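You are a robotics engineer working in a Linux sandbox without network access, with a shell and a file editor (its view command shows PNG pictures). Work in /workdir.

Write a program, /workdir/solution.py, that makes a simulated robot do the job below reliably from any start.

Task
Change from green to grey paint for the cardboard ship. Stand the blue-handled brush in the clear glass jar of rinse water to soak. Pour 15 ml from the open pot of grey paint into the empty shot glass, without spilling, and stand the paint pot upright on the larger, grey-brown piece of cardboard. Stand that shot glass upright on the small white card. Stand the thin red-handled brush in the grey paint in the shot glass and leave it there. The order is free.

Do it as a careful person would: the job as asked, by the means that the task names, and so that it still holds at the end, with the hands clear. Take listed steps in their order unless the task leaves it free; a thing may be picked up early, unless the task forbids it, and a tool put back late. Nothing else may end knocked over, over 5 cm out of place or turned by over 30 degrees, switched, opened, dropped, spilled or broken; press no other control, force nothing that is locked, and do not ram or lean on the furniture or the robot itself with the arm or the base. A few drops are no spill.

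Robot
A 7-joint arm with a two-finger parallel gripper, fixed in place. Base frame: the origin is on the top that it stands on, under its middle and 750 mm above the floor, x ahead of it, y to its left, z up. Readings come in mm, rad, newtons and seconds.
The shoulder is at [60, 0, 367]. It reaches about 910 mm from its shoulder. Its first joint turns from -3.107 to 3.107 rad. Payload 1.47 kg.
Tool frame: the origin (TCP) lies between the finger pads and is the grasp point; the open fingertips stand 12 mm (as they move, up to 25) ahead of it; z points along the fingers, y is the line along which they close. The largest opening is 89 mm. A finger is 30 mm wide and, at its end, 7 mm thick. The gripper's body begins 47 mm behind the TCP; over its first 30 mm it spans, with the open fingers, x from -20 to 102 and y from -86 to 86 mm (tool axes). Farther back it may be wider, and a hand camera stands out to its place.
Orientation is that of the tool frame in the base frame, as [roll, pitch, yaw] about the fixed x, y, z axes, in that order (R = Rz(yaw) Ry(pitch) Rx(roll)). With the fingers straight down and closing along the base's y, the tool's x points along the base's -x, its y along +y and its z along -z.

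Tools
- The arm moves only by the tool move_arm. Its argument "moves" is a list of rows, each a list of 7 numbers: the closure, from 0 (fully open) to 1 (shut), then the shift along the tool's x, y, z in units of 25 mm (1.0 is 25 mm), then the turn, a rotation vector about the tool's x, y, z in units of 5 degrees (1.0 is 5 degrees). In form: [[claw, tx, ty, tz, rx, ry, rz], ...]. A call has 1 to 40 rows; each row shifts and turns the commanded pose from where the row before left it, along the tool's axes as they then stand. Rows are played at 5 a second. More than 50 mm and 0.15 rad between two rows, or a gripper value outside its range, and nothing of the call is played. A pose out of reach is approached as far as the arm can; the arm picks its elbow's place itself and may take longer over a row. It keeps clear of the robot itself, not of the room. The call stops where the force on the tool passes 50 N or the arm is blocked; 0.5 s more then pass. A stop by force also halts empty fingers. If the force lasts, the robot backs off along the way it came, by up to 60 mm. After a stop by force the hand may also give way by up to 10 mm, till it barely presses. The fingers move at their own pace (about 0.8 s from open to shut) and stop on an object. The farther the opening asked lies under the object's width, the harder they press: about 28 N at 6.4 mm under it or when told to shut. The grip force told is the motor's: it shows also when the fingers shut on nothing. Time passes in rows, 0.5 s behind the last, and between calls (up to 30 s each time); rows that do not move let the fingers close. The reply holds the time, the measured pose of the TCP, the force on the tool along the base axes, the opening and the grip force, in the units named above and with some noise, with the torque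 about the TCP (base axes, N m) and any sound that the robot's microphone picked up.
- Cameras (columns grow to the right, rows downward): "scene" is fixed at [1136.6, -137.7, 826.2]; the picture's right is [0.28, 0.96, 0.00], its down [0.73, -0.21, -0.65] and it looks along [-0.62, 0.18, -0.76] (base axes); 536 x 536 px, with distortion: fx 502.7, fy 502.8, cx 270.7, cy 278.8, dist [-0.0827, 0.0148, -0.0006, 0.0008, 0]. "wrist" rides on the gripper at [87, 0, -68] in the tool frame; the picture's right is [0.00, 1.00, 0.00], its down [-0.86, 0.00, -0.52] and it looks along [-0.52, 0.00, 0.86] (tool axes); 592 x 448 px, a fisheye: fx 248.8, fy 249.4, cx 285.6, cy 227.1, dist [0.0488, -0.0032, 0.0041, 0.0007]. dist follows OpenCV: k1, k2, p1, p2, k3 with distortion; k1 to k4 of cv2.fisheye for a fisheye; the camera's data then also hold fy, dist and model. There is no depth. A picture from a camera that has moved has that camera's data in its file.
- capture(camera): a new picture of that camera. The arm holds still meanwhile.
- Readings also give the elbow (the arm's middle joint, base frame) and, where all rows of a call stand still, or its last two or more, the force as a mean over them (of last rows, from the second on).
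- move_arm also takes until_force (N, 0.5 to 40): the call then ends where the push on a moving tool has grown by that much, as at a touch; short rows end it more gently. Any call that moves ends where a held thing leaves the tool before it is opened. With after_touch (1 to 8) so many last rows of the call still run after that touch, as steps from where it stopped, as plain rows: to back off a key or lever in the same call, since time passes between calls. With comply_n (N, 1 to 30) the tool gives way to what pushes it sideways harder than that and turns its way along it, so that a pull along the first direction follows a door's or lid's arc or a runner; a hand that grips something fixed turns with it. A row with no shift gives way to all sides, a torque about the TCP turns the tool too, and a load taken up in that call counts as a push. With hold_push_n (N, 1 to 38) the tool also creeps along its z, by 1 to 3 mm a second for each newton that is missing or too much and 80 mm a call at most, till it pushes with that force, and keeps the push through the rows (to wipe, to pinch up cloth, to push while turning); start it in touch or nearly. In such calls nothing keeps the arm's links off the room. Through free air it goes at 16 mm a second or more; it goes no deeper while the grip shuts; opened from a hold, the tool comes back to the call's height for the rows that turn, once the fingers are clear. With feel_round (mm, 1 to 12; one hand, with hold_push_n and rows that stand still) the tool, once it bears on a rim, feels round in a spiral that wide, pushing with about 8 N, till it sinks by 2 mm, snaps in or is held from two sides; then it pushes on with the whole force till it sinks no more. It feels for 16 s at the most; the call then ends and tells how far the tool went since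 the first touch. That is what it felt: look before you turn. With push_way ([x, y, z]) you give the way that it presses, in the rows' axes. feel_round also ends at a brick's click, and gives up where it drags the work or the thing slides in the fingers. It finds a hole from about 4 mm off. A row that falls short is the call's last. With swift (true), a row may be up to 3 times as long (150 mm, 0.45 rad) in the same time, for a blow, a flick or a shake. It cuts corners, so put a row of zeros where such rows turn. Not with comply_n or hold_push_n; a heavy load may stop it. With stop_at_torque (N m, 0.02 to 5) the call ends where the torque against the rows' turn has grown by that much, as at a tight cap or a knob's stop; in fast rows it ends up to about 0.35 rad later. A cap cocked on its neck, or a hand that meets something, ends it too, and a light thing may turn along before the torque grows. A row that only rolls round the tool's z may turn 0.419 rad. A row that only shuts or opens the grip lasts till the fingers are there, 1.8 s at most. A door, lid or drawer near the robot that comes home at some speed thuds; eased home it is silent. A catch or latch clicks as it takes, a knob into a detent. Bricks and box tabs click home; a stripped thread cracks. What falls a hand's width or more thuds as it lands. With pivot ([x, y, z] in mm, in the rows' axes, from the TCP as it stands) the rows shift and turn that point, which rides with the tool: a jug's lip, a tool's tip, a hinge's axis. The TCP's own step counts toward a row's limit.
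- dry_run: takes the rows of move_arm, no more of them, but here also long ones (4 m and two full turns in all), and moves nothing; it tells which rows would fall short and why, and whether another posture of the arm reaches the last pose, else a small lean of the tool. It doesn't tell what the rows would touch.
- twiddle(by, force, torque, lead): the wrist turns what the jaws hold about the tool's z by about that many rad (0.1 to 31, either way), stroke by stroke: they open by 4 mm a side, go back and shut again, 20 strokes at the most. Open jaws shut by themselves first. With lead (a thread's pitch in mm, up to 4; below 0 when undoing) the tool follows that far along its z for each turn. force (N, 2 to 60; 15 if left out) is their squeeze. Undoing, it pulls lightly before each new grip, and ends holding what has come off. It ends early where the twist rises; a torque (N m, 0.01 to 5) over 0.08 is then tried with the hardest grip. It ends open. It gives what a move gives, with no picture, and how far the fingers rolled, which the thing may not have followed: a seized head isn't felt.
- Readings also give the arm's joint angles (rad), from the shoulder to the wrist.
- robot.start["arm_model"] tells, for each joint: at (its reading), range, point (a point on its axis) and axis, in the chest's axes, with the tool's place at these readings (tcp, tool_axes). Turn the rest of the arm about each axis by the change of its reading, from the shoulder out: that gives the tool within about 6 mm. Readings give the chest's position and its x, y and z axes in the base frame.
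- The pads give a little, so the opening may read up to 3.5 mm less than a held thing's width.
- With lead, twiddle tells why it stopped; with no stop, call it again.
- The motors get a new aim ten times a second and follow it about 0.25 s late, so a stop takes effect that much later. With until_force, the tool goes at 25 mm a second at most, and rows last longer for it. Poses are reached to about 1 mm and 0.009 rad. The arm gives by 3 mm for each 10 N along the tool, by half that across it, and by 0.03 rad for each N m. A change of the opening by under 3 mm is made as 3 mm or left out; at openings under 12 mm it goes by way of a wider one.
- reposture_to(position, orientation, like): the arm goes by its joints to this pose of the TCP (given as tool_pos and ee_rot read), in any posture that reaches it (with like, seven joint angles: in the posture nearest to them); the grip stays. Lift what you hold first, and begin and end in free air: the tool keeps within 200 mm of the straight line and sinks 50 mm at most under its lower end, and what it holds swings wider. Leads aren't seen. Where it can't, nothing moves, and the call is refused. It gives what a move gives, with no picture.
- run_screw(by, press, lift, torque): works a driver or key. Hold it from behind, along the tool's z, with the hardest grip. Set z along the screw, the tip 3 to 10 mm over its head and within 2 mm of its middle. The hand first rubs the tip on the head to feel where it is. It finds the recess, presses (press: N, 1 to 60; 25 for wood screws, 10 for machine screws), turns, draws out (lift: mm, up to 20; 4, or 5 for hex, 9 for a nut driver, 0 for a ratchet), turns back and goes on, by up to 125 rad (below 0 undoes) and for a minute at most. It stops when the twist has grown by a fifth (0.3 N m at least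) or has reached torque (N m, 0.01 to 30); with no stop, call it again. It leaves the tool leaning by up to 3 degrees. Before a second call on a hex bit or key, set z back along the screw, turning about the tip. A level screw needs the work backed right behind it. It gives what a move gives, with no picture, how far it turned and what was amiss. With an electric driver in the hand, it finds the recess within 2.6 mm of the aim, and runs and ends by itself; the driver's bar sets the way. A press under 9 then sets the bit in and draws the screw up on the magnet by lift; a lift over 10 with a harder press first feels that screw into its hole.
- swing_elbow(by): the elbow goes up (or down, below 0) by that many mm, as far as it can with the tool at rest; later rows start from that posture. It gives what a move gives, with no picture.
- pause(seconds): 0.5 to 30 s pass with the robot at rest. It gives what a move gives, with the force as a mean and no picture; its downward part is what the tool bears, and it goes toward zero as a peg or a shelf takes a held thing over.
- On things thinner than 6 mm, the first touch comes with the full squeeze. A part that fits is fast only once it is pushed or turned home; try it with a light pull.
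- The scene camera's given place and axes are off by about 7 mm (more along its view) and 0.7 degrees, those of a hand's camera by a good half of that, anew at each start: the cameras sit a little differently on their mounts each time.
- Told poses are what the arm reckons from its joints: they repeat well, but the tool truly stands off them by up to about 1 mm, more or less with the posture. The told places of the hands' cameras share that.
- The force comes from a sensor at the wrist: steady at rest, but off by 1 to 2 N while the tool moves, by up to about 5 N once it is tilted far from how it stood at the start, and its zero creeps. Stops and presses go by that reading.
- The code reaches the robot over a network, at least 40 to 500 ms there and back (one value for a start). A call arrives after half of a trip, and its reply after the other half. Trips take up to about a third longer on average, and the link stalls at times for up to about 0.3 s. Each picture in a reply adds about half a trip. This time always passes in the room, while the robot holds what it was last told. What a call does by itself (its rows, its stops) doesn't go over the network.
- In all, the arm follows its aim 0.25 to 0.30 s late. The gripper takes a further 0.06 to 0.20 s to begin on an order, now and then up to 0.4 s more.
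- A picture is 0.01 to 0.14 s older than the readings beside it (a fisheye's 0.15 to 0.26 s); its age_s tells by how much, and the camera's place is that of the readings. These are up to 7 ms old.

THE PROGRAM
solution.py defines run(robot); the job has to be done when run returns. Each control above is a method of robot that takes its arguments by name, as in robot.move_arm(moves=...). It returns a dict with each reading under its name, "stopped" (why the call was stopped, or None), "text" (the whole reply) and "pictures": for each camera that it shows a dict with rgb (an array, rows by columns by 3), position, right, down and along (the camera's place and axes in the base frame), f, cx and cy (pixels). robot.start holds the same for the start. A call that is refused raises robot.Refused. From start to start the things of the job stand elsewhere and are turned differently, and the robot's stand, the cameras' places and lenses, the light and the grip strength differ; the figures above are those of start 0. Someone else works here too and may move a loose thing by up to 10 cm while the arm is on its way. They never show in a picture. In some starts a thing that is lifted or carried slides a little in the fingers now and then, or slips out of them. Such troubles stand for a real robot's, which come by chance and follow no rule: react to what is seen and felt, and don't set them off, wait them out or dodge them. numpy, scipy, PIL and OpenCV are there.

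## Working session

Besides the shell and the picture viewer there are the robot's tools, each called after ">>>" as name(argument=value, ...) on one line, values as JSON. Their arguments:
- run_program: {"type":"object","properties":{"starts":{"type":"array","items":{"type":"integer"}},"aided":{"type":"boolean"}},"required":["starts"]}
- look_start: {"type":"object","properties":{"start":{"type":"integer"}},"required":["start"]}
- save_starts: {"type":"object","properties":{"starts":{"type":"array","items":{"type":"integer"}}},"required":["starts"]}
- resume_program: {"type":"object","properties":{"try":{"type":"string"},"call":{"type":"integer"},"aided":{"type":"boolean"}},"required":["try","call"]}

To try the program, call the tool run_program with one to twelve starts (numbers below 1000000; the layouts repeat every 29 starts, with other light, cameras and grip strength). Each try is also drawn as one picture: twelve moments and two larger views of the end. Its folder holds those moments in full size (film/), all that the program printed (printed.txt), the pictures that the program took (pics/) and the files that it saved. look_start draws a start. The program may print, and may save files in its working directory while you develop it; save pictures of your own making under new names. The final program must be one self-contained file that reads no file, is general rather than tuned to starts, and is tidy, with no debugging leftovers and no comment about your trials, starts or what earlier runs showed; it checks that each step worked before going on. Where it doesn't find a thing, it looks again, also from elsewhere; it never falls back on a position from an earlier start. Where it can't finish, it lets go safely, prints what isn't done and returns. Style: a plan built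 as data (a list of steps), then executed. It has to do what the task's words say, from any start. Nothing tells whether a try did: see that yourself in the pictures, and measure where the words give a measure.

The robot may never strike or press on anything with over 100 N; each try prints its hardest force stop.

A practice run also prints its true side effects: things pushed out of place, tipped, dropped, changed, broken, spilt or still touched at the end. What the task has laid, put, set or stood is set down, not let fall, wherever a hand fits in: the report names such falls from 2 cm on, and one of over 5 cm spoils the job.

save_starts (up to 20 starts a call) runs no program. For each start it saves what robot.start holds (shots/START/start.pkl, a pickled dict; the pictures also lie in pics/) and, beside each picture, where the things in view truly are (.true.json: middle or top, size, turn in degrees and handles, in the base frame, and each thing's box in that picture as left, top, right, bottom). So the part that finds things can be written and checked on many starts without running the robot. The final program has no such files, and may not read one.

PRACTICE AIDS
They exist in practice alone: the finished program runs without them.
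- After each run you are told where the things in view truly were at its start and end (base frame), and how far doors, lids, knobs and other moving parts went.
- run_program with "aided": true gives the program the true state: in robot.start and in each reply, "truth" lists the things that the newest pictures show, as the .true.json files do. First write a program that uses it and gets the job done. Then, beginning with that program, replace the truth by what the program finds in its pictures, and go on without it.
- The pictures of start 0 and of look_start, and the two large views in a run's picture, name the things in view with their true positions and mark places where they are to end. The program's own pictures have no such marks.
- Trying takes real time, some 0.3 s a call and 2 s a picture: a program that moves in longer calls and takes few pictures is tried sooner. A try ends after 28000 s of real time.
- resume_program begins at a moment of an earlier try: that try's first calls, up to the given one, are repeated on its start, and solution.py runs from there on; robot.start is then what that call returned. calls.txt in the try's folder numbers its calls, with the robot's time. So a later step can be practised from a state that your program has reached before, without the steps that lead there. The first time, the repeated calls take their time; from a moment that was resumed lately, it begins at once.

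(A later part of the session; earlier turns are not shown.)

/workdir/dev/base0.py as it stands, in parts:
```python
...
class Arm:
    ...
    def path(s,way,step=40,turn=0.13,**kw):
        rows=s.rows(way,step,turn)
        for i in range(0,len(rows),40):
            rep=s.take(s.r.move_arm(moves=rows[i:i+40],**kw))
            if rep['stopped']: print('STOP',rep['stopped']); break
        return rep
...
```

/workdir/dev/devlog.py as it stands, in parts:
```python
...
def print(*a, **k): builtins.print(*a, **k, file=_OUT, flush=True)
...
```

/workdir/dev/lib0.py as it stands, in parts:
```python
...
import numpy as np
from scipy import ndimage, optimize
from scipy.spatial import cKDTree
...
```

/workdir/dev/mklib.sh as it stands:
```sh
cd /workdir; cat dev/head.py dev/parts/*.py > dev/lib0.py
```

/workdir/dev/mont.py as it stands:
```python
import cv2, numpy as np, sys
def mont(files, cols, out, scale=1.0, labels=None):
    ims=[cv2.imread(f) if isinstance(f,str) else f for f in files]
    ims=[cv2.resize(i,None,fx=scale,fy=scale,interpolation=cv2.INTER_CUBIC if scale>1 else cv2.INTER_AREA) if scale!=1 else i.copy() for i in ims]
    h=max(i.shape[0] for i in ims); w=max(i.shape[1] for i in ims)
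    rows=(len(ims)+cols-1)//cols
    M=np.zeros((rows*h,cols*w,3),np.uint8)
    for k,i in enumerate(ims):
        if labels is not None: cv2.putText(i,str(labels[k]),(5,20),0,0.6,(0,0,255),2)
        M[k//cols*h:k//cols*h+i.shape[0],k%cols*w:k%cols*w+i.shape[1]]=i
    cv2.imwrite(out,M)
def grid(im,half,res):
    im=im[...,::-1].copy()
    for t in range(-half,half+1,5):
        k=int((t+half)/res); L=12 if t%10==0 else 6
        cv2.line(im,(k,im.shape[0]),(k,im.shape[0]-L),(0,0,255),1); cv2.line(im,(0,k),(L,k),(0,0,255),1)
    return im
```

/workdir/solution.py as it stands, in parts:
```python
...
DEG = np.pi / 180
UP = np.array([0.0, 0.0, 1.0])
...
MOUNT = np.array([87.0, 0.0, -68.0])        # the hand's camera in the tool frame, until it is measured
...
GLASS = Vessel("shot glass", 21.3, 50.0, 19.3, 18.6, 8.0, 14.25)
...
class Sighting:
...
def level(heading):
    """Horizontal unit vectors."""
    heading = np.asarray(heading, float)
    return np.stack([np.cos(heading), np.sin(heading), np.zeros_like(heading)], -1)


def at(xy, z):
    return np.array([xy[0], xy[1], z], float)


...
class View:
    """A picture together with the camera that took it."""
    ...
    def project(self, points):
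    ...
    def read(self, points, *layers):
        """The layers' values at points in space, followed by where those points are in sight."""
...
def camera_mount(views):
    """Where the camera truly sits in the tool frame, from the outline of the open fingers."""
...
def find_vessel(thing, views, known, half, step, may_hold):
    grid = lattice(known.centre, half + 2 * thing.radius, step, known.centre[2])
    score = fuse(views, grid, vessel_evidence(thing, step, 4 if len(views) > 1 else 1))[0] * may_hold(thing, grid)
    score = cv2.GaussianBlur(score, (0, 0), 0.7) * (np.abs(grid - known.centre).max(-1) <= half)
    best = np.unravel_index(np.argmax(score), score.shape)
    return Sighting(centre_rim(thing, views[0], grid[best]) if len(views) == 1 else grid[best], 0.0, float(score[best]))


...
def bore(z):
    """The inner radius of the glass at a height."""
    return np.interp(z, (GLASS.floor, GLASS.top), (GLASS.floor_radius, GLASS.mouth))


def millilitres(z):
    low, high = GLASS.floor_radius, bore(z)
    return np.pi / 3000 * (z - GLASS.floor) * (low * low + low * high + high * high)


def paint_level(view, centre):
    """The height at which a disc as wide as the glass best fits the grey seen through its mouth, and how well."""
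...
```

```bash
cd /workdir; python3 - <<'E'
import sys; sys.path.insert(0,'dev')
from mont import mont
f=['runs/041_start1001/pics/%03d_wrist.png'%k for k in (131,143,146)]+['runs/041_start1003/pics/%03d_wrist.png'%k for k in (141,153,156)]
mont(f,3,'dev/miss.png',0.8,labels=[x[13:18]+' '+x[-13:-10] for x in f])
E
```

```text
(no output)
```

View /workdir/dev/miss.png

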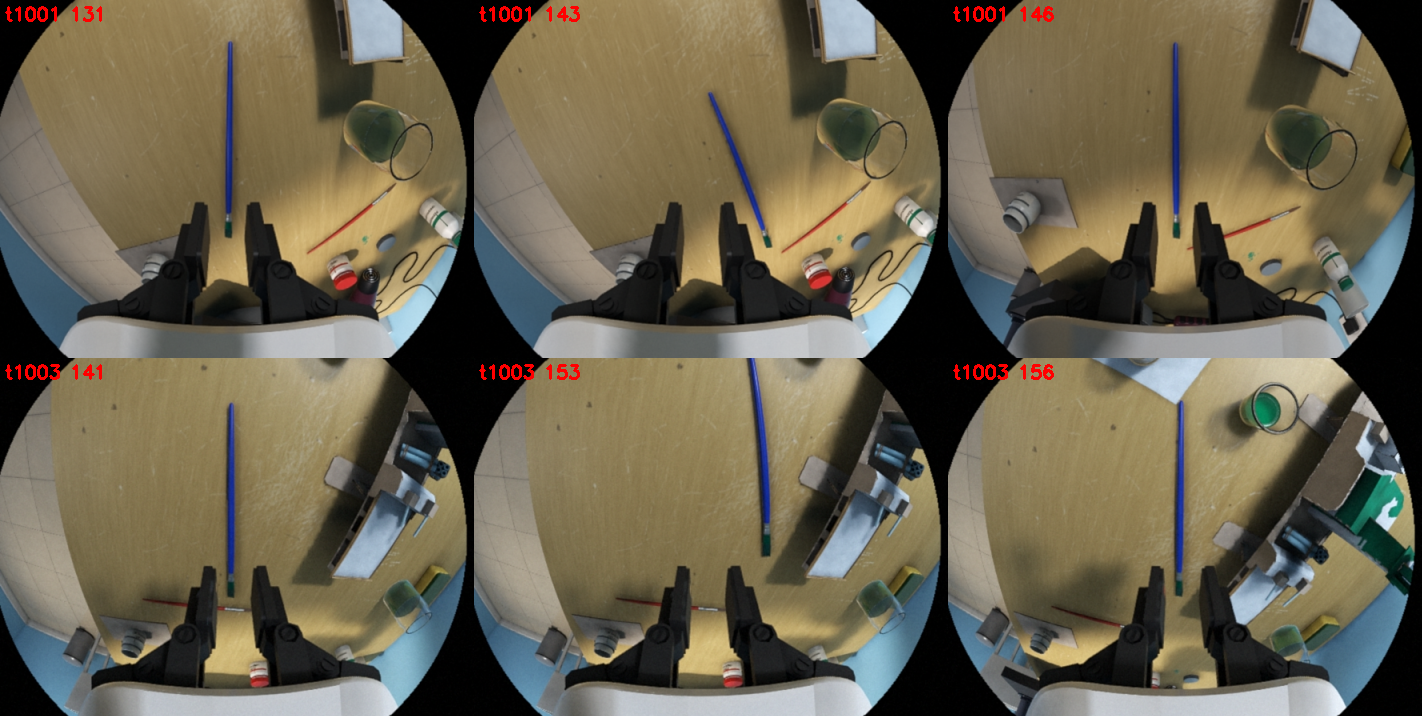

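```bash
cd /workdir; sed -i 's/^from scipy import ndimage, optimize$/from scipy import ndimage/' dev/head.py; sh dev/mklib.sh; diff dev/lib0.py solution.py; cp dev/lib0.py solution.py; cp solution.py dev/final_b.py; python3 -c "import solution; print([s.label for s in solution.PLAN])"; md5sum solution.py
```

```text
10c10
< from scipy import ndimage
---
> from scipy import ndimage, optimize
['find the things on the desk', 'pour 15 ml of grey paint into the shot glass', 'stand the paint pot on the cardboard', 'stand the shot glass on the white card', 'stand the blue brush in the rinse jar', 'stand the red brush in the shot glass', 'take the hand away']
3913c617d9632abb57c8699df95de94f  solution.py
```

>>> run_program(starts=[1010,1011,1012,1013,1014,1015,1016,1017,1018,1019], aided=false)

```text
start 1010: the program ran to its end; ended at 338 s after 174 calls; force stops 0; side effects: none; picture: runs/042_start1010/film.png
truly, at the start (base frame, mm): flat paint brush middle [637.0, -110.0, 4.0], turned -7.0 degrees; rinse jar middle [471.0, -316.0, 43.0], turned 106.0 degrees; grey paint pot middle [596.0, 102.0, 25.0], turned -6.0 degrees; empty shot glass middle [481.0, 102.0, 25.0], turned -25.0 degrees; cardboard test panel middle [359.0, 36.0, 1.0], turned 174.0 degrees; white name card middle [891.0, 34.0, 1.0], turned 23.0 degrees; round paint brush middle [231.0, -81.0, 3.0], turned 96.0 degrees; red paint pot cap middle [235.0, -210.0, 48.0], turned 180.0 degrees; green paint bottle cap middle [315.0, -410.0, 100.0], turned 180.0 degrees; red flag middle [762.0, -234.0, 188.0], turned 174.0 degrees; red paint pot middle [235.0, -210.0, 25.0], turned 180.0 degrees; green paint bottle middle [315.0, -410.0, 52.0], turned 180.0 degrees; grey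 paint pot cap middle [250.0, -320.0, 6.0], turned 180.0 degrees
truly, at the end (base frame, mm): flat paint brush middle [508.0, -317.0, 113.0], turned 174.0 degrees; rinse jar middle [471.0, -316.0, 43.0], turned 106.0 degrees; grey paint pot middle [358.0, 35.0, 27.0], turned -37.0 degrees; empty shot glass middle [885.0, 29.0, 26.0], turned -82.0 degrees; cardboard test panel middle [359.0, 36.0, 1.0], turned 174.0 degrees; white name card middle [891.0, 34.0, 1.0], turned 23.0 degrees; round paint brush middle [925.0, 31.0, 88.0], turned -177.0 degrees; red flag middle [762.0, -234.0, 188.0], turned 174.0 degrees; red paint pot cap middle [235.0, -211.0, 48.0], turned 179.0 degrees; red paint pot middle [235.0, -211.0, 25.0], turned 179.0 degrees
truly, parts that move: dryer switch slides from 0 (shut) to 22 (open) mm: -0 at the start, -0 to -0 on the way, -0 at the end; gun turret turns from 0 (shut) to 70 (open) degrees: 45 at the start, 45 to 45 on the way, 45 at the end; top desk drawer slides from 0 (shut) to 360 (open) mm: 0 at the start, 0 to 0 on the way, 0 at the end
find the things on the desk
pour 15 ml of grey paint into the shot glass
stand the paint pot on the cardboard
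stand the shot glass on the white card
stand the blue brush in the rinse jar
stand the red brush in the shot glass
take the hand away
About 14.5 ml of grey paint were poured.

start 1011: the program ran to its end; ended at 384 s after 184 calls; force stops 0; side effects: none; picture: runs/042_start1011/film.png
truly, at the start (base frame, mm): flat paint brush middle [492.0, 337.0, 4.0], turned 38.0 degrees; rinse jar middle [519.0, 133.0, 43.0], turned -40.0 degrees; grey paint pot middle [344.0, 457.0, 25.0], turned 125.0 degrees; empty shot glass middle [563.0, 639.0, 25.0], turned -178.0 degrees; cardboard test panel middle [250.0, 228.0, 1.0], turned 52.0 degrees; white name card middle [412.0, 391.0, 1.0], turned 41.0 degrees; round paint brush middle [202.0, 301.0, 3.0], turned -120.0 degrees
truly, at the end (base frame, mm): flat paint brush middle [539.0, 166.0, 113.0], turned -127.0 degrees; rinse jar middle [519.0, 133.0, 43.0], turned -40.0 degrees; grey paint pot middle [251.0, 230.0, 27.0], turned -124.0 degrees; empty shot glass middle [412.0, 393.0, 26.0], turned -163.0 degrees; cardboard test panel middle [250.0, 228.0, 1.0], turned 52.0 degrees; white name card middle [412.0, 391.0, 1.0], turned 41.0 degrees; round paint brush middle [447.0, 409.0, 88.0], turned -161.0 degrees; red flag middle [669.0, 338.0, 188.0], turned -141.0 degrees; red paint pot cap middle [279.0, -18.0, 48.0], turned -135.0 degrees; red paint pot middle [279.0, -18.0, 25.0], turned -135.0 degrees; cardboard ship middle [685.0, 353.0, 93.0], turned -141.0 degrees; shot glass of paint middle [638.0, 456.0, 25.0], turned -135.0 degrees; green paint bottle cap middle [477.0, -103.0, 100.0], turned -135.0 degrees
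truly, parts that move: dryer switch slides from 0 (shut) to 22 (open) mm: -0 at the start, -0 to -0 on the way, -0 at the end; glue gun switch slides from 0 (shut) to 12 (open) mm: 0 at the start, 0 to 0 on the way, 0 at the end; hot glue stick in the gun slides from 0 (shut) to 46 (open) mm: 0 at the start, 0 to 0 on the way, 0 at the end; glue gun trigger slides from 0 (shut) to 11 (open) mm: -0 at the start, -0 to -0 on the way, -0 at the end; gun turret turns from 0 (shut) to 70 (open) degrees: 45 at the start, 45 to 45 on the way, 45 at the end
find the things on the desk
pour 15 ml of grey paint into the shot glass
stand the paint pot on the cardboard
stand the shot glass on the white card
stand the blue brush in the rinse jar
stand the red brush in the shot glass
take the hand away
About 14.5 ml of grey paint were poured.

start 1012: the program ran to its end; ended at 354 s after 193 calls; force stops 0; side effects: none; picture: runs/042_start1012/film.png
truly, at the start (base frame, mm): flat paint brush middle [397.0, 286.0, 4.0], turned -130.0 degrees; rinse jar middle [474.0, -74.0, 43.0], turned -51.0 degrees; grey paint pot middle [392.0, 494.0, 25.0], turned -81.0 degrees; empty shot glass middle [552.0, 586.0, 25.0], turned -15.0 degrees; cardboard test panel middle [224.0, 392.0, 1.0], turned 60.0 degrees; white name card middle [501.0, 672.0, 1.0], turned 79.0 degrees; round paint brush middle [257.0, 81.0, 3.0], turned 69.0 degrees; red flag middle [634.0, 303.0, 188.0], turned -140.0 degrees; cardboard ship middle [650.0, 318.0, 93.0], turned -140.0 degrees; shot glass of paint middle [603.0, 420.0, 25.0], turned -135.0 degrees; gun turret middle [707.0, 379.0, 99.0], turned to 45.0 degrees (shut 0.0, open 70.0)
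truly, at the end (base frame, mm): flat paint brush middle [512.0, -78.0, 114.0], turned 176.0 degrees; rinse jar middle [474.0, -74.0, 43.0], turned -51.0 degrees; grey paint pot middle [225.0, 395.0, 27.0], turned -98.0 degrees; empty shot glass middle [502.0, 673.0, 26.0], turned -20.0 degrees; cardboard test panel middle [224.0, 392.0, 1.0], turned 60.0 degrees; white name card middle [500.0, 672.0, 1.0], turned 79.0 degrees; round paint brush middle [524.0, 707.0, 87.0], turned -123.0 degrees; red flag middle [634.0, 303.0, 188.0], turned -140.0 degrees; shot glass of paint middle [603.0, 420.0, 25.0], turned -135.0 degrees
truly, parts that move: gun turret turns from 0 (shut) to 70 (open) degrees: 45 at the start, 45 to 45 on the way, 45 at the end; dryer switch slides from 0 (shut) to 22 (open) mm: -0 at the start, -0 to -0 on the way, -0 at the end; glue gun switch slides from 0 (shut) to 12 (open) mm: 0 at the start, 0 to 0 on the way, 0 at the end; glue gun trigger slides from 0 (shut) to 11 (open) mm: -0 at the start, -0 to -0 on the way, -0 at the end
find the things on the desk
pour 15 ml of grey paint into the shot glass
  the shot glass has moved
stand the paint pot on the cardboard
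stand the shot glass on the white card
stand the blue brush in the rinse jar
stand the red brush in the shot glass
take the hand away
About 14.5 ml of grey paint were poured.

start 1013: the program ran to its end; ended at 357 s after 173 calls; force stops 0; side effects: none; picture: runs/042_start1013/film.png
truly, at the start (base frame, mm): flat paint brush middle [655.0, -64.0, 4.0], turned 1.0 degrees; rinse jar middle [423.0, -228.0, 43.0], turned -37.0 degrees; grey paint pot middle [343.0, 66.0, 25.0], turned -84.0 degrees; empty shot glass middle [490.0, -34.0, 25.0], turned 100.0 degrees; cardboard test panel middle [493.0, 114.0, 1.0], turned 15.0 degrees; white name card middle [884.0, 106.0, 1.0], turned -33.0 degrees; round paint brush middle [297.0, -67.0, 3.0], turned -115.0 degrees
truly, at the end (base frame, mm): flat paint brush middle [455.0, -246.0, 114.0], turned 150.0 degrees; rinse jar middle [423.0, -228.0, 43.0], turned -37.0 degrees; grey paint pot middle [494.0, 113.0, 27.0], turned 151.0 degrees; empty shot glass middle [870.0, 110.0, 26.0], turned 175.0 degrees; cardboard test panel middle [493.0, 114.0, 1.0], turned 15.0 degrees; white name card middle [884.0, 106.0, 1.0], turned -33.0 degrees; round paint brush middle [909.0, 117.0, 88.0], turned -173.0 degrees; red flag middle [762.0, -234.0, 188.0], turned 174.0 degrees; red paint pot cap middle [235.0, -210.0, 48.0], turned 180.0 degrees
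truly, parts that move: dryer switch slides from 0 (shut) to 22 (open) mm: -0 at the start, -0 to -0 on the way, -0 at the end; gun turret turns from 0 (shut) to 70 (open) degrees: 45 at the start, 45 to 45 on the way, 45 at the end
find the things on the desk
pour 15 ml of grey paint into the shot glass
stand the paint pot on the cardboard
stand the shot glass on the white card
stand the blue brush in the rinse jar
stand the red brush in the shot glass
take the hand away
About 14.3 ml of grey paint were poured.

start 1014: the program ran to its end; ended at 359 s after 168 calls; force stops 0; side effects: none; picture: runs/042_start1014/film.png
truly, at the start (base frame, mm): flat paint brush middle [524.0, 412.0, 4.0], turned -143.0 degrees; rinse jar middle [494.0, 140.0, 43.0], turned 33.0 degrees; grey paint pot middle [402.0, 575.0, 25.0], turned 179.0 degrees; empty shot glass middle [330.0, 424.0, 25.0], turned -15.0 degrees; cardboard test panel middle [182.0, 344.0, 1.0], turned -97.0 degrees; white name card middle [606.0, 616.0, 1.0], turned -57.0 degrees; round paint brush middle [321.0, 196.0, 3.0], turned 52.0 degrees; green paint bottle cap middle [513.0, -67.0, 100.0], turned -135.0 degrees; red paint pot cap middle [315.0, 18.0, 48.0], turned -135.0 degrees; green paint bottle middle [513.0, -67.0, 52.0], turned -135.0 degrees; red paint pot middle [315.0, 18.0, 25.0], turned -135.0 degrees; grey paint pot cap middle [403.0, -49.0, 6.0], turned -135.0 degrees; red flag middle [705.0, 374.0, 188.0], turned -140.0 degrees; brush pot middle [534.0, -216.0, 63.0], turned -135.0 degrees
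truly, at the end (base frame, mm): flat paint brush middle [530.0, 130.0, 112.0], turned 167.0 degrees; rinse jar middle [494.0, 140.0, 43.0], turned 33.0 degrees; grey paint pot middle [183.0, 343.0, 27.0], turned -72.0 degrees; empty shot glass middle [608.0, 619.0, 26.0], turned -80.0 degrees; cardboard test panel middle [182.0, 344.0, 1.0], turned -97.0 degrees; white name card middle [606.0, 616.0, 1.0], turned -57.0 degrees; round paint brush middle [634.0, 649.0, 87.0], turned -131.0 degrees; red paint pot cap middle [315.0, 18.0, 48.0], turned -135.0 degrees; red flag middle [705.0, 374.0, 188.0], turned -140.0 degrees; red paint pot middle [315.0, 18.0, 25.0], turned -135.0 degrees
truly, parts that move: dryer switch slides from 0 (shut) to 22 (open) mm: -0 at the start, -0 to -0 on the way, -0 at the end; glue gun switch slides from 0 (shut) to 12 (open) mm: 0 at the start, 0 to 0 on the way, 0 at the end; hot glue stick in the gun slides from 0 (shut) to 46 (open) mm: 0 at the start, 0 to 0 on the way, 0 at the end; glue gun trigger slides from 0 (shut) to 11 (open) mm: -0 at the start, -0 to -0 on the way, -0 at the end; gun turret turns from 0 (shut) to 70 (open) degrees: 45 at the start, 45 to 45 on the way, 45 at the end
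find the things on the desk
pour 15 ml of grey paint into the shot glass
stand the paint pot on the cardboard
stand the shot glass on the white card
stand the blue brush in the rinse jar
stand the red brush in the shot glass
take the hand away
About 14.3 ml of grey paint were poured.

start 1015: the program ran to its end; ended at 397 s after 188 calls; force stops 0; side effects: none; picture: runs/042_start1015/film.png
truly, at the start (base frame, mm): flat paint brush middle [537.0, -110.0, 4.0], turned -7.0 degrees; rinse jar middle [394.0, -187.0, 43.0], turned -66.0 degrees; grey paint pot middle [658.0, 93.0, 25.0], turned -133.0 degrees; empty shot glass middle [757.0, 101.0, 25.0], turned 102.0 degrees; cardboard test panel middle [279.0, 21.0, 1.0], turned 117.0 degrees; white name card middle [888.0, 70.0, 1.0], turned 97.0 degrees; round paint brush middle [470.0, 14.0, 3.0], turned -108.0 degrees; red flag middle [662.0, -234.0, 188.0], turned 174.0 degrees; cardboard ship middle [684.0, -235.0, 93.0], turned 174.0 degrees; green paint bottle cap middle [215.0, -410.0, 100.0], turned 180.0 degrees; red paint pot cap middle [135.0, -210.0, 48.0], turned 180.0 degrees; gun turret middle [768.0, -233.0, 99.0], turned to 45.0 degrees (shut 0.0, open 70.0); shot glass of paint middle [724.0, -129.0, 25.0], turned 180.0 degrees; red paint pot middle [135.0, -210.0, 25.0], turned 180.0 degrees; green paint bottle middle [215.0, -410.0, 52.0], turned 180.0 degrees
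truly, at the end (base frame, mm): flat paint brush middle [425.0, -207.0, 112.0], turned 149.0 degrees; rinse jar middle [394.0, -187.0, 43.0], turned -66.0 degrees; grey paint pot middle [278.0, 20.0, 27.0], turned 14.0 degrees; empty shot glass middle [880.0, 71.0, 26.0], turned 54.0 degrees; cardboard test panel middle [279.0, 21.0, 1.0], turned 117.0 degrees; white name card middle [888.0, 70.0, 1.0], turned 97.0 degrees; round paint brush middle [920.0, 75.0, 87.0], turned -175.0 degrees; red flag middle [662.0, -234.0, 188.0], turned 174.0 degrees; shot glass of paint middle [724.0, -129.0, 25.0], turned 180.0 degrees; cardboard ship middle [684.0, -235.0, 93.0], turned 174.0 degrees
truly, parts that move: gun turret turns from 0 (shut) to 70 (open) degrees: 45 at the start, 45 to 45 on the way, 45 at the end; dryer switch slides from 0 (shut) to 22 (open) mm: -0 at the start, -0 to -0 on the way, -0 at the end
find the things on the desk
pour 15 ml of grey paint into the shot glass
stand the paint pot on the cardboard
stand the shot glass on the white card
stand the blue brush in the rinse jar
stand the red brush in the shot glass
take the hand away
About 14.7 ml of grey paint were poured.

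start 1016: the program ran to its end; ended at 408 s after 177 calls; force stops 0; side effects: none; picture: runs/042_start1016/film.png
truly, at the start (base frame, mm): flat paint brush middle [492.0, 337.0, 4.0], turned 38.0 degrees; rinse jar middle [560.0, -18.0, 43.0], turned -1.0 degrees; grey paint pot middle [342.0, 287.0, 25.0], turned 153.0 degrees; empty shot glass middle [432.0, 377.0, 25.0], turned -167.0 degrees; cardboard test panel middle [192.0, 314.0, 1.0], turned -76.0 degrees; white name card middle [636.0, 586.0, 1.0], turned -125.0 degrees; round paint brush middle [291.0, 124.0, 3.0], turned 100.0 degrees; red flag middle [669.0, 338.0, 188.0], turned -140.0 degrees; cardboard ship middle [685.0, 353.0, 93.0], turned -140.0 degrees; gun turret middle [742.0, 414.0, 99.0], turned to 45.0 degrees (shut 0.0, open 70.0); shot glass of paint middle [638.0, 456.0, 25.0], turned -135.0 degrees
truly, at the end (base frame, mm): flat paint brush middle [597.0, -17.0, 113.0], turned -176.0 degrees; rinse jar middle [560.0, -18.0, 43.0], turned -1.0 degrees; grey paint pot middle [195.0, 310.0, 27.0], turned -131.0 degrees; empty shot glass middle [635.0, 589.0, 26.0], turned 146.0 degrees; cardboard test panel middle [192.0, 314.0, 1.0], turned -76.0 degrees; white name card middle [636.0, 586.0, 1.0], turned -125.0 degrees; round paint brush middle [662.0, 618.0, 87.0], turned -134.0 degrees; red flag middle [669.0, 338.0, 188.0], turned -140.0 degrees; red paint pot cap middle [279.0, -18.0, 48.0], turned -135.0 degrees; red paint pot middle [279.0, -18.0, 25.0], turned -135.0 degrees; cardboard ship middle [685.0, 353.0, 93.0], turned -140.0 degrees; shot glass of paint middle [638.0, 456.0, 25.0], turned -135.0 degrees
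truly, parts that move: gun turret turns from 0 (shut) to 70 (open) degrees: 45 at the start, 45 to 45 on the way, 45 at the end; dryer switch slides from 0 (shut) to 22 (open) mm: -0 at the start, -0 to -0 on the way, -0 at the end; glue gun switch slides from 0 (shut) to 12 (open) mm: 0 at the start, 0 to 0 on the way, 0 at the end; hot glue stick in the gun slides from 0 (shut) to 46 (open) mm: 0 at the start, 0 to 0 on the way, 0 at the end; glue gun trigger slides from 0 (shut) to 11 (open) mm: -0 at the start, -0 to -0 on the way, -0 at the end
find the things on the desk
pour 15 ml of grey paint into the shot glass
stand the paint pot on the cardboard
stand the shot glass on the white card
stand the blue brush in the rinse jar
stand the red brush in the shot glass
take the hand away
About 14.9 ml of grey paint were poured.

start 1017: the program ran to its end; ended at 337 s after 183 calls; force stops 0; side effects: none; picture: runs/042_start1017/film.png
truly, at the start (base frame, mm): flat paint brush middle [528.0, 373.0, 4.0], turned 38.0 degrees; rinse jar middle [585.0, 130.0, 43.0], turned 167.0 degrees; grey paint pot middle [342.0, 373.0, 25.0], turned 177.0 degrees; empty shot glass middle [442.0, 561.0, 25.0], turned -65.0 degrees; cardboard test panel middle [258.0, 251.0, 1.0], turned -26.0 degrees; white name card middle [492.0, 683.0, 1.0], turned 94.0 degrees; round paint brush middle [433.0, 226.0, 3.0], turned 136.0 degrees; red paint pot cap middle [315.0, 18.0, 48.0], turned -135.0 degrees; red paint pot middle [315.0, 18.0, 25.0], turned -135.0 degrees
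truly, at the end (base frame, mm): flat paint brush middle [623.0, 138.0, 112.0], turned -169.0 degrees; rinse jar middle [585.0, 130.0, 43.0], turned 167.0 degrees; grey paint pot middle [258.0, 248.0, 27.0], turned -173.0 degrees; empty shot glass middle [493.0, 687.0, 26.0], turned -86.0 degrees; cardboard test panel middle [258.0, 251.0, 1.0], turned -26.0 degrees; white name card middle [492.0, 683.0, 1.0], turned 94.0 degrees; round paint brush middle [513.0, 721.0, 88.0], turned -123.0 degrees; red paint pot cap middle [315.0, 18.0, 48.0], turned -135.0 degrees; red paint pot middle [315.0, 18.0, 25.0], turned -135.0 degrees; red flag middle [705.0, 374.0, 188.0], turned -140.0 degrees
truly, parts that move: dryer switch slides from 0 (shut) to 22 (open) mm: -0 at the start, -0 to -0 on the way, -0 at the end; glue gun switch slides from 0 (shut) to 12 (open) mm: 0 at the start, 0 to 0 on the way, 0 at the end; hot glue stick in the gun slides from 0 (shut) to 46 (open) mm: 0 at the start, 0 to 0 on the way, 0 at the end; glue gun trigger slides from 0 (shut) to 11 (open) mm: -0 at the start, -0 to -0 on the way, -0 at the end; gun turret turns from 0 (shut) to 70 (open) degrees: 45 at the start, 45 to 45 on the way, 45 at the end
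find the things on the desk
pour 15 ml of grey paint into the shot glass
stand the paint pot on the cardboard
stand the shot glass on the white card
stand the blue brush in the rinse jar
stand the red brush in the shot glass
take the hand away
About 15.1 ml of grey paint were poured.

start 1018: the program ran to its end; ended at 407 s after 220 calls; force stops 0; side effects: none; picture: runs/042_start1018/film.png
truly, at the start (base frame, mm): flat paint brush middle [571.0, 433.0, 4.0], turned 46.0 degrees; rinse jar middle [555.0, 216.0, 43.0], turned 96.0 degrees; grey paint pot middle [289.0, 371.0, 25.0], turned -10.0 degrees; empty shot glass middle [523.0, 648.0, 25.0], turned -90.0 degrees; cardboard test panel middle [144.0, 299.0, 1.0], turned 152.0 degrees; white name card middle [442.0, 582.0, 1.0], turned 100.0 degrees; round paint brush middle [497.0, 140.0, 3.0], turned 142.0 degrees; red paint pot cap middle [350.0, 53.0, 48.0], turned -135.0 degrees; green paint bottle cap middle [548.0, -32.0, 100.0], turned -135.0 degrees; red paint pot middle [350.0, 53.0, 25.0], turned -135.0 degrees; grey paint pot cap middle [438.0, -14.0, 6.0], turned -135.0 degrees; green paint bottle middle [548.0, -32.0, 52.0], turned -135.0 degrees; dryer switch middle [212.0, -92.0, 50.0], slid to -0.0 (shut 0.0, open 22.0); hair dryer middle [257.0, -77.0, 28.0], turned -135.0 degrees; brush pot middle [569.0, -180.0, 63.0], turned -135.0 degrees; red flag middle [740.0, 409.0, 188.0], turned -141.0 degrees
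truly, at the end (base frame, mm): flat paint brush middle [582.0, 241.0, 115.0], turned -130.0 degrees; rinse jar middle [555.0, 216.0, 43.0], turned 96.0 degrees; grey paint pot middle [146.0, 292.0, 27.0], turned 179.0 degrees; empty shot glass middle [445.0, 584.0, 26.0], turned -70.0 degrees; cardboard test panel middle [143.0, 299.0, 1.0], turned 152.0 degrees; white name card middle [442.0, 582.0, 1.0], turned 100.0 degrees; round paint brush middle [466.0, 618.0, 87.0], turned -122.0 degrees; red paint pot cap middle [350.0, 53.0, 48.0], turned -135.0 degrees; red paint pot middle [350.0, 53.0, 25.0], turned -135.0 degrees
truly, parts that move: dryer switch slides from 0 (shut) to 22 (open) mm: -0 at the start, -0 to -0 on the way, -0 at the end; hot glue stick in the gun slides from 0 (shut) to 46 (open) mm: 0 at the start, 0 to 0 on the way, 0 at the end; glue gun switch slides from 0 (shut) to 12 (open) mm: 0 at the start, 0 to 0 on the way, 0 at the end; glue gun trigger slides from 0 (shut) to 11 (open) mm: -0 at the start, -0 to -0 on the way, -0 at the end; gun turret turns from 0 (shut) to 70 (open) degrees: 45 at the start, 45 to 45 on the way, 45 at the end
find the things on the desk
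pour 15 ml of grey paint into the shot glass
stand the paint pot on the cardboard
stand the shot glass on the white card
stand the blue brush in the rinse jar
  the blue brush has slid in the fingers
  the blue brush did not come to rest
stand the red brush in the shot glass
take the hand away
About 14.7 ml of grey paint were poured.

start 1019: the program ran to its end; ended at 358 s after 188 calls; force stops 0; side effects: none; picture: runs/042_start1019/film.png
truly, at the start (base frame, mm): flat paint brush middle [537.0, -110.0, 4.0], turned -7.0 degrees; rinse jar middle [212.0, -225.0, 43.0], turned -94.0 degrees; grey paint pot middle [598.0, 95.0, 25.0], turned 167.0 degrees; empty shot glass middle [554.0, 19.0, 25.0], turned -28.0 degrees; cardboard test panel middle [472.0, 109.0, 1.0], turned 172.0 degrees; white name card middle [881.0, 90.0, 1.0], turned 148.0 degrees; round paint brush middle [313.0, -73.0, 3.0], turned -94.0 degrees; red flag middle [662.0, -234.0, 188.0], turned 174.0 degrees
truly, at the end (base frame, mm): flat paint brush middle [233.0, -256.0, 114.0], turned 126.0 degrees; rinse jar middle [212.0, -225.0, 43.0], turned -94.0 degrees; grey paint pot middle [475.0, 107.0, 27.0], turned -161.0 degrees; empty shot glass middle [880.0, 90.0, 26.0], turned -69.0 degrees; cardboard test panel middle [472.0, 109.0, 1.0], turned 172.0 degrees; white name card middle [881.0, 90.0, 1.0], turned 148.0 degrees; round paint brush middle [899.0, 125.0, 88.0], turned -114.0 degrees; red flag middle [662.0, -234.0, 188.0], turned 174.0 degrees; shot glass of paint middle [724.0, -129.0, 25.0], turned 180.0 degrees
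truly, parts that move: gun turret turns from 0 (shut) to 70 (open) degrees: 45 at the start, 45 to 45 on the way, 45 at the end; dryer switch slides from 0 (shut) to 22 (open) mm: -0 at the start, -0 to -0 on the way, -0 at the end
find the things on the desk
pour 15 ml of grey paint into the shot glass
stand the paint pot on the cardboard
stand the shot glass on the white card
stand the blue brush in the rinse jar
stand the red brush in the shot glass
  the red brush is not in the hand
take the hand away
About 14.5 ml of grey paint were poured.
```

```bash
cd /workdir; for s in 1012 1018 1019; do echo $s; grep capture runs/042_start$s/calls.txt | awk '{printf "%s@%s ",$1,$2}'; echo; ls runs/042_start$s/pics/*wrist.png | xargs -n1 basename | sed 's/_wrist.png//' | tr '\n' ' '; echo; done; cat dev/t_last_gauge.py; cat dev/t_after.py | head -40; cat runs/042_start1019/pics/*wrist.json | tail -1 | cut -c1-600
```

```text
1012
4@5.4 7@8.1 10@10.8 13@13.3 16@17.4 20@23.2 23@25.5 26@28.9 29@32.2 32@34.5 35@36.9 39@40.9 42@43.7 47@81.9 49@83.4 54@95.4 56@96.9 60@103.7 65@112.8 71@123.6 76@134.5 78@136.0 82@142.9 86@148.9 89@153.2 91@160.2 93@167.8 95@174.9 97@181.2 99@187.2 104@194.7 110@206.3 115@218.9 117@220.4 121@227.2 126@236.0 132@248.2 136@256.9 142@268.2 149@278.4 151@281.5 158@295.9 165@306.2 171@317.7 181@333.1 183@335.8 190@349.7 
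000 005 008 012 015 019 024 027 031 034 038 041 046 049 056 058 065 067 072 078 086 092 094 099 104 107 110 112 115 117 120 125 132 138 141 145 151 158 162 169 177 179 187 194 201 212 214 222 
1018
4@5.6 7@8.5 10@11.3 13@14.1 16@16.9 20@22.8 23@25.4 26@28.2 29@31.0 32@33.6 35@36.3 39@40.5 42@43.6 48@82.5 50@84.1 54@90.8 58@98.3 64@109.0 68@121.0 70@122.7 74@129.9 81@140.5 84@145.1 86@152.2 88@159.9 90@167.9 92@174.8 94@181.1 101@193.7 107@205.3 111@216.5 113@218.1 117@224.7 121@231.1 127@244.9 132@257.0 138@268.9 145@277.7 161@299.1 165@309.2 171@320.9 177@332.6 179@336.0 186@350.8 194@362.9 200@374.4 208@385.7 210@388.7 217@402.7 
000 005 008 012 015 019 024 027 031 034 038 041 046 049 057 059 064 069 077 082 084 089 097 101 103 106 108 111 113 121 128 133 135 139 144 151 157 163 171 188 193 200 207 210 217 226 232 241 243 251 
1019
5@6.5 8@10.0 11@12.8 14@16.3 17@19.2 20@21.8 23@24.4 26@28.8 29@31.4 32@35.5 35@38.2 39@42.4 42@45.3 47@86.9 49@88.5 53@95.3 57@101.2 60@105.6 62@112.7 64@120.3 66@127.9 68@134.4 70@140.7 75@150.1 81@161.5 90@182.3 92@183.9 96@190.5 101@199.5 107@212.2 112@226.0 118@237.9 125@246.8 127@250.0 134@264.6 141@279.4 147@291.3 155@300.8 161@310.4 167@322.1 175@333.7 177@336.7 184@351.5 
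000 006 009 013 016 020 023 027 031 034 038 041 046 050 057 059 064 069 073 076 079 082 084 087 093 100 110 113 117 123 130 136 143 151 153 161 169 176 184 191 197 206 208 216 
from data import *
ims=[];lab=[]
for f in sorted(glob.glob('/workdir/runs/02[12]*/log.pkl')):
    L=pickle.load(open(f,'rb'))['log']; g=[l for l in L if 'gauge' in l['tag']]
    if g: ims.append(bgr(g[-1]['pic']['rgb'])[170:400,200:380]); lab.append(f.split('/')[-2][-9:])
mont(ims,7,'/workdir/view/a.png',1.0,lab)
from data import *
ims=[];lab=[]
for f in sorted(glob.glob(f'/workdir/runs/{sys.argv[1]}*/log.pkl')):
    L=pickle.load(open(f,'rb'))['log']; g=[i for i,l in enumerate(L) if 'gauge' in l['tag']]
    if not g: continue
    t=[x for x in L[g[-1]]['truth'] or [] if x['name']==NAME[GLASS]]
    if not t: continue
    c=at(t[0]['centre'],0); best=None
    for l in L[g[-1]+1:]:
        tt=[x for x in l['truth'] or [] if x['name']==NAME[GLASS]]
        v=mk(l); d=np.linalg.norm(v.place-c); ok=v.read(lattice(c,40,20,0),v.green)[1].all()
        if ok and (not tt or np.linalg.norm(at(tt[0]['centre'],0)-c)>80) and (best is None or d<best[0]): best=(d,v)
    if best: ims.append(bgr(best[1].read(lattice(c,70,0.7,0),best[1].rgb)[0])); lab.append(f.split('/')[-2][-9:])
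mont(ims,6,'/workdir/view/a.png',1.0,lab)
{"position": [360.3, 96.0, 421.7], "right": [0.0006, 1.0, -0.0002], "down": [0.8563, -0.0004, 0.5165], "along": [0.5165, -0.0004, -0.8563], "f": 248.8, "cx": 285.6, "cy": 227.1, "fy": 249.4, "dist": [0.0488, -0.0032, 0.0041, 0.0007], "model": "fisheye", "age_s": 0.18}{"position": [196.1, 421.8, 395.1], "right": [0.9517, -0.3072, 0.0009], "down": [-0.2982, -0.9231, 0.2431], "along": [-0.0738, -0.2316, -0.97], "f": 248.8, "cx": 285.6, "cy": 227.1, "fy": 249.4, "dist": [0.0488, -0.0032, 0.0041, 0.0007], "model": "fisheye", "age_s": 0.169}{"position": [417.7, 261.8, 394.7], "right": [0.589, -0.808
```

```bash
cd /workdir; python3 - <<'E'
import sys; sys.path.insert(0,'dev')
from mont import mont
f=['runs/042_start1012/pics/%03d_wrist.png'%k for k in (56,58,65,67)]+['runs/042_start1018/pics/%03d_wrist.png'%k for k in (163,171,188,193)]+['runs/042_start1019/pics/%03d_wrist.png'%k for k in (169,176,184,191)]
mont(f,4,'dev/miss.png',0.7,labels=[x[14:18]+' '+x[-13:-10] for x in f])
E
sed -n 138,162p runs/042_start1018/calls.txt | tr '\n' ';'; echo; sed -n 140,168p runs/042_start1019/calls.txt | tr '\n' ';'
```

```text
138 268.9 s capture;139 270.2 s move_arm;140 272.4 s reposture_to;141 273.7 s reposture_to;142 275.1 s reposture_to;143 276.7 s reposture_to;144 277.5 s move_arm;145 277.7 s capture;146 279.4 s move_arm;147 280.6 s reposture_to;148 282.1 s reposture_to;149 283.5 s reposture_to;150 284.9 s reposture_to;151 286.2 s reposture_to;152 287.1 s move_arm;153 288.4 s move_arm;154 289.6 s move_arm;155 290.1 s move_arm;156 291.2 s move_arm;157 292.6 s move_arm;158 294.0 s reposture_to;159 298.1 s reposture_to;160 298.9 s move_arm;161 299.1 s capture;162 300.3 s move_arm;
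140 279.3 s move_arm;141 279.4 s capture;142 285.0 s move_arm;143 287.2 s move_arm;144 288.1 s move_arm;145 289.7 s move_arm;146 291.2 s move_arm;147 291.3 s capture;148 292.0 s move_arm;149 293.5 s move_arm;150 295.2 s reposture_to;151 296.6 s reposture_to;152 298.6 s reposture_to;153 299.8 s reposture_to;154 300.6 s move_arm;155 300.8 s capture;156 302.0 s move_arm;157 306.0 s reposture_to;158 308.0 s reposture_to;159 309.5 s reposture_to;160 310.3 s move_arm;161 310.4 s capture;162 315.9 s move_arm;163 318.0 s move_arm;164 318.9 s move_arm;165 320.5 s move_arm;166 322.0 s move_arm;167 322.1 s capture;168 323.5 s move_arm;
```

View /workdir/dev/miss.png

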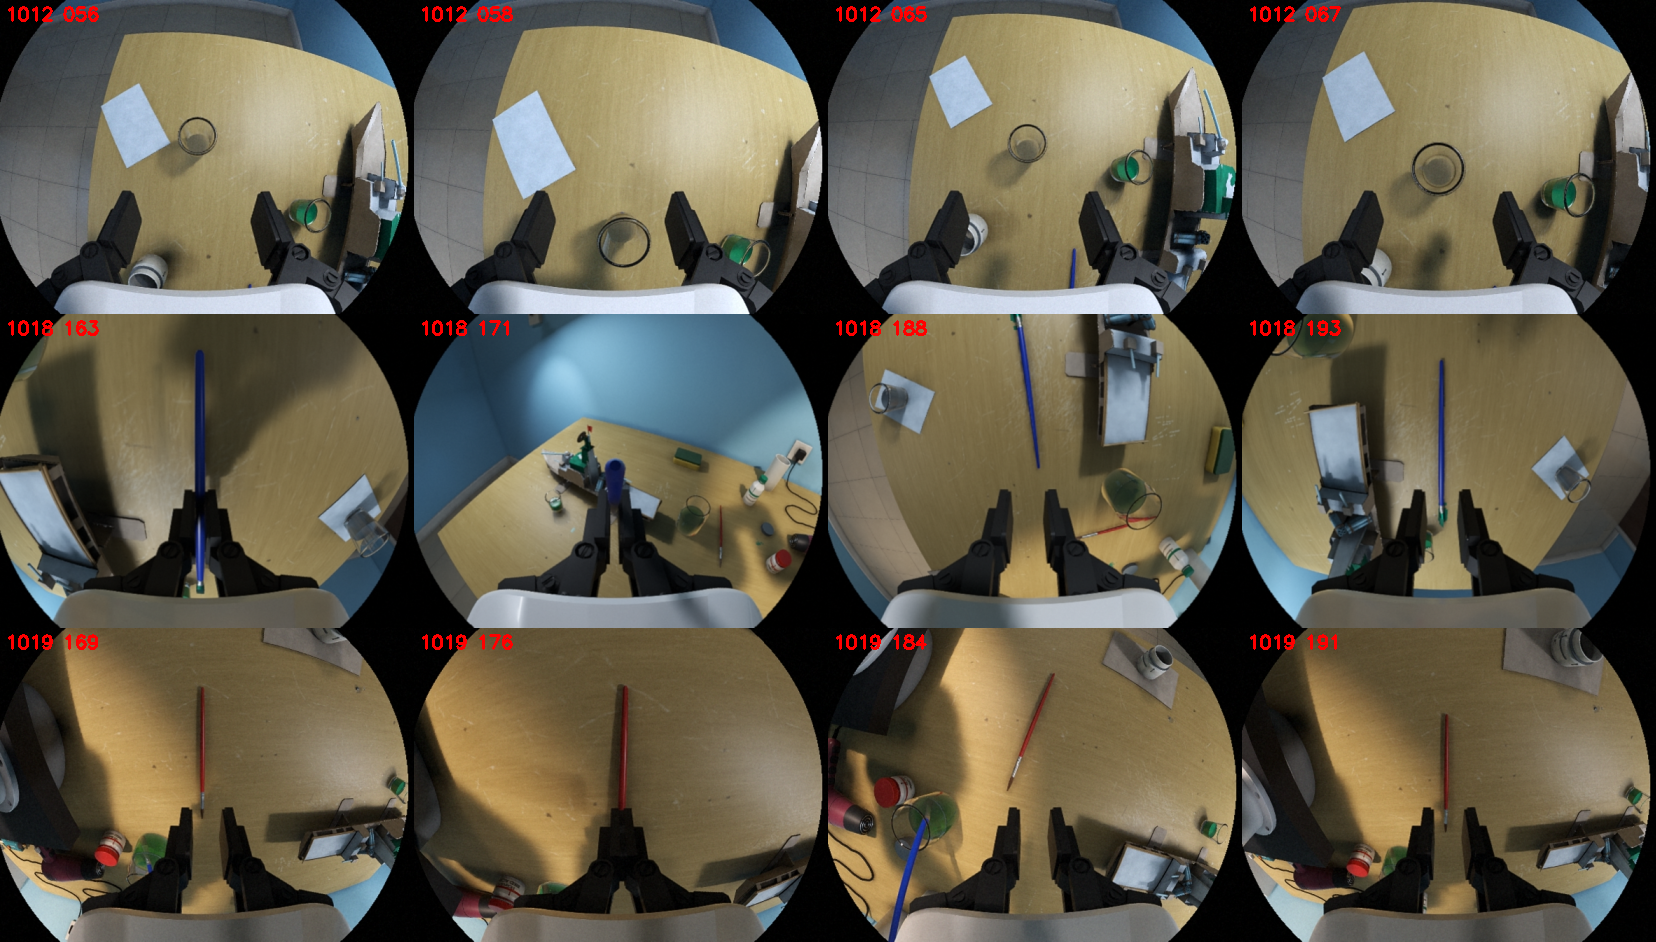

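```bash
cd /workdir; cat > dev/t_check042.py <<'E'
import sys,glob,json; sys.path[:0]=['/workdir','/workdir/dev']
from solution import *
from mont import mont
END={1010:(885,29),1011:(412,393),1012:(502,673),1013:(870,110),1014:(608,619),1015:(880,71),1016:(635,589),1017:(493,687),1018:(445,584),1019:(880,90)}
CAM=np.array([[0,1,0],[-0.8563,0,-0.5165],[-0.5165,0,0.8563]])
def load(f,width,mount):
    d=json.load(open(f[:-4]+'.json')); d['rgb']=cv2.imread(f)[...,::-1]
    A=np.array([d['right'],d['down'],d['along']]); u,_,v=np.linalg.svd(A.T@CAM); frame=u@v
    return View(d,np.array(d['position'])-frame@MOUNT,frame,width,mount)
ims=[];lab=[]
for s,xy in END.items():
    fs=sorted(glob.glob(f'/workdir/runs/042_start{s}/pics/*wrist.png'))
    mount=camera_mount([load(f,88.8,MOUNT) for f in fs[1:14]])
    c=at(xy,2); out=[]
    for f in fs[22:]:
        v=load(f,80,mount); d=np.linalg.norm(v.place-c)
        if d>330 or not v.read(c[None]+50*UP,v.green)[1].all(): continue
        p=find_vessel(GLASS,[v],Sighting(c,0,1),8,1.5,lambda t,g:1)
        if p.score<0.3: continue
        h,sc=paint_level(v,p.centre); out.append((d,f[-13:-10],round(float(millilitres(h)),1),round(float(sc),2),v,p.centre))
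    print(s,[(int(o[0]),)+o[1:4] for o in out], open(f'/workdir/runs/042_start{s}/printed.txt').read().split('About ')[1][:7])
    if out:
        o=max(out,key=lambda o:o[3]); v,cc=o[4],o[5]; u0=v.project([cc+25*UP])[0].astype(int)-40; K=5
        im=cv2.resize(v.rgb[u0[1]:u0[1]+80,u0[0]:u0[0]+80,::-1].astype(np.uint8),None,fx=K,fy=K,interpolation=cv2.INTER_CUBIC)
        zs=np.arange(10,50,0.05); z=zs[np.argmin(abs(millilitres(zs)-15))]
        for u in v.project(cc+z*UP+bore(z)*level(np.arange(0,360,20)*DEG)): cv2.circle(im,tuple(((u-u0+0.5)*K).round().astype(int)),1,(0,0,255),-1)
        ims.append(im); lab.append(f'{s} {o[2]} ml')
mont(ims,5,'/workdir/dev/vol.png',0.8,lab)
E
python3 dev/t_check042.py
```

```text
1010 [(237, '133', 11.4, 0.05), (262, '202', 30.5, 0.05)] 14.5 ml
1011 [(231, '151', 31.0, 0.12), (236, '156', 16.2, 0.1), (162, '162', 16.0, 0.01), (259, '212', 15.8, 0.11)] 14.5 ml
1012 [(234, '158', 9.7, 0.07), (260, '222', 10.7, 0.07)] 14.5 ml
1013 [(225, '136', 31.8, 0.08), (252, '201', 30.8, 0.06)] 14.3 ml
1014 [(232, '133', 19.7, 0.08), (257, '198', 31.0, 0.12)] 14.3 ml
1015 [(235, '159', 31.3, 0.11), (257, '217', 31.0, 0.08)] 14.7 ml
1016 [(231, '141', 10.7, 0.04), (255, '208', 30.8, 0.04)] 14.9 ml
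1017 [(228, '154', 30.8, 0.09), (253, '212', 31.0, 0.08)] 15.1 ml
1018 [(229, '151', 31.6, 0.1), (312, '157', 15.5, 0.09), (317, '188', 24.6, 0.11), (315, '193', 15.5, 0.09), (275, '251', 30.0, 0.09)] 14.7 ml
1019 [(230, '130', 24.1, 0.09), (274, '216', 32.1, 0.1)] 14.5 ml
```

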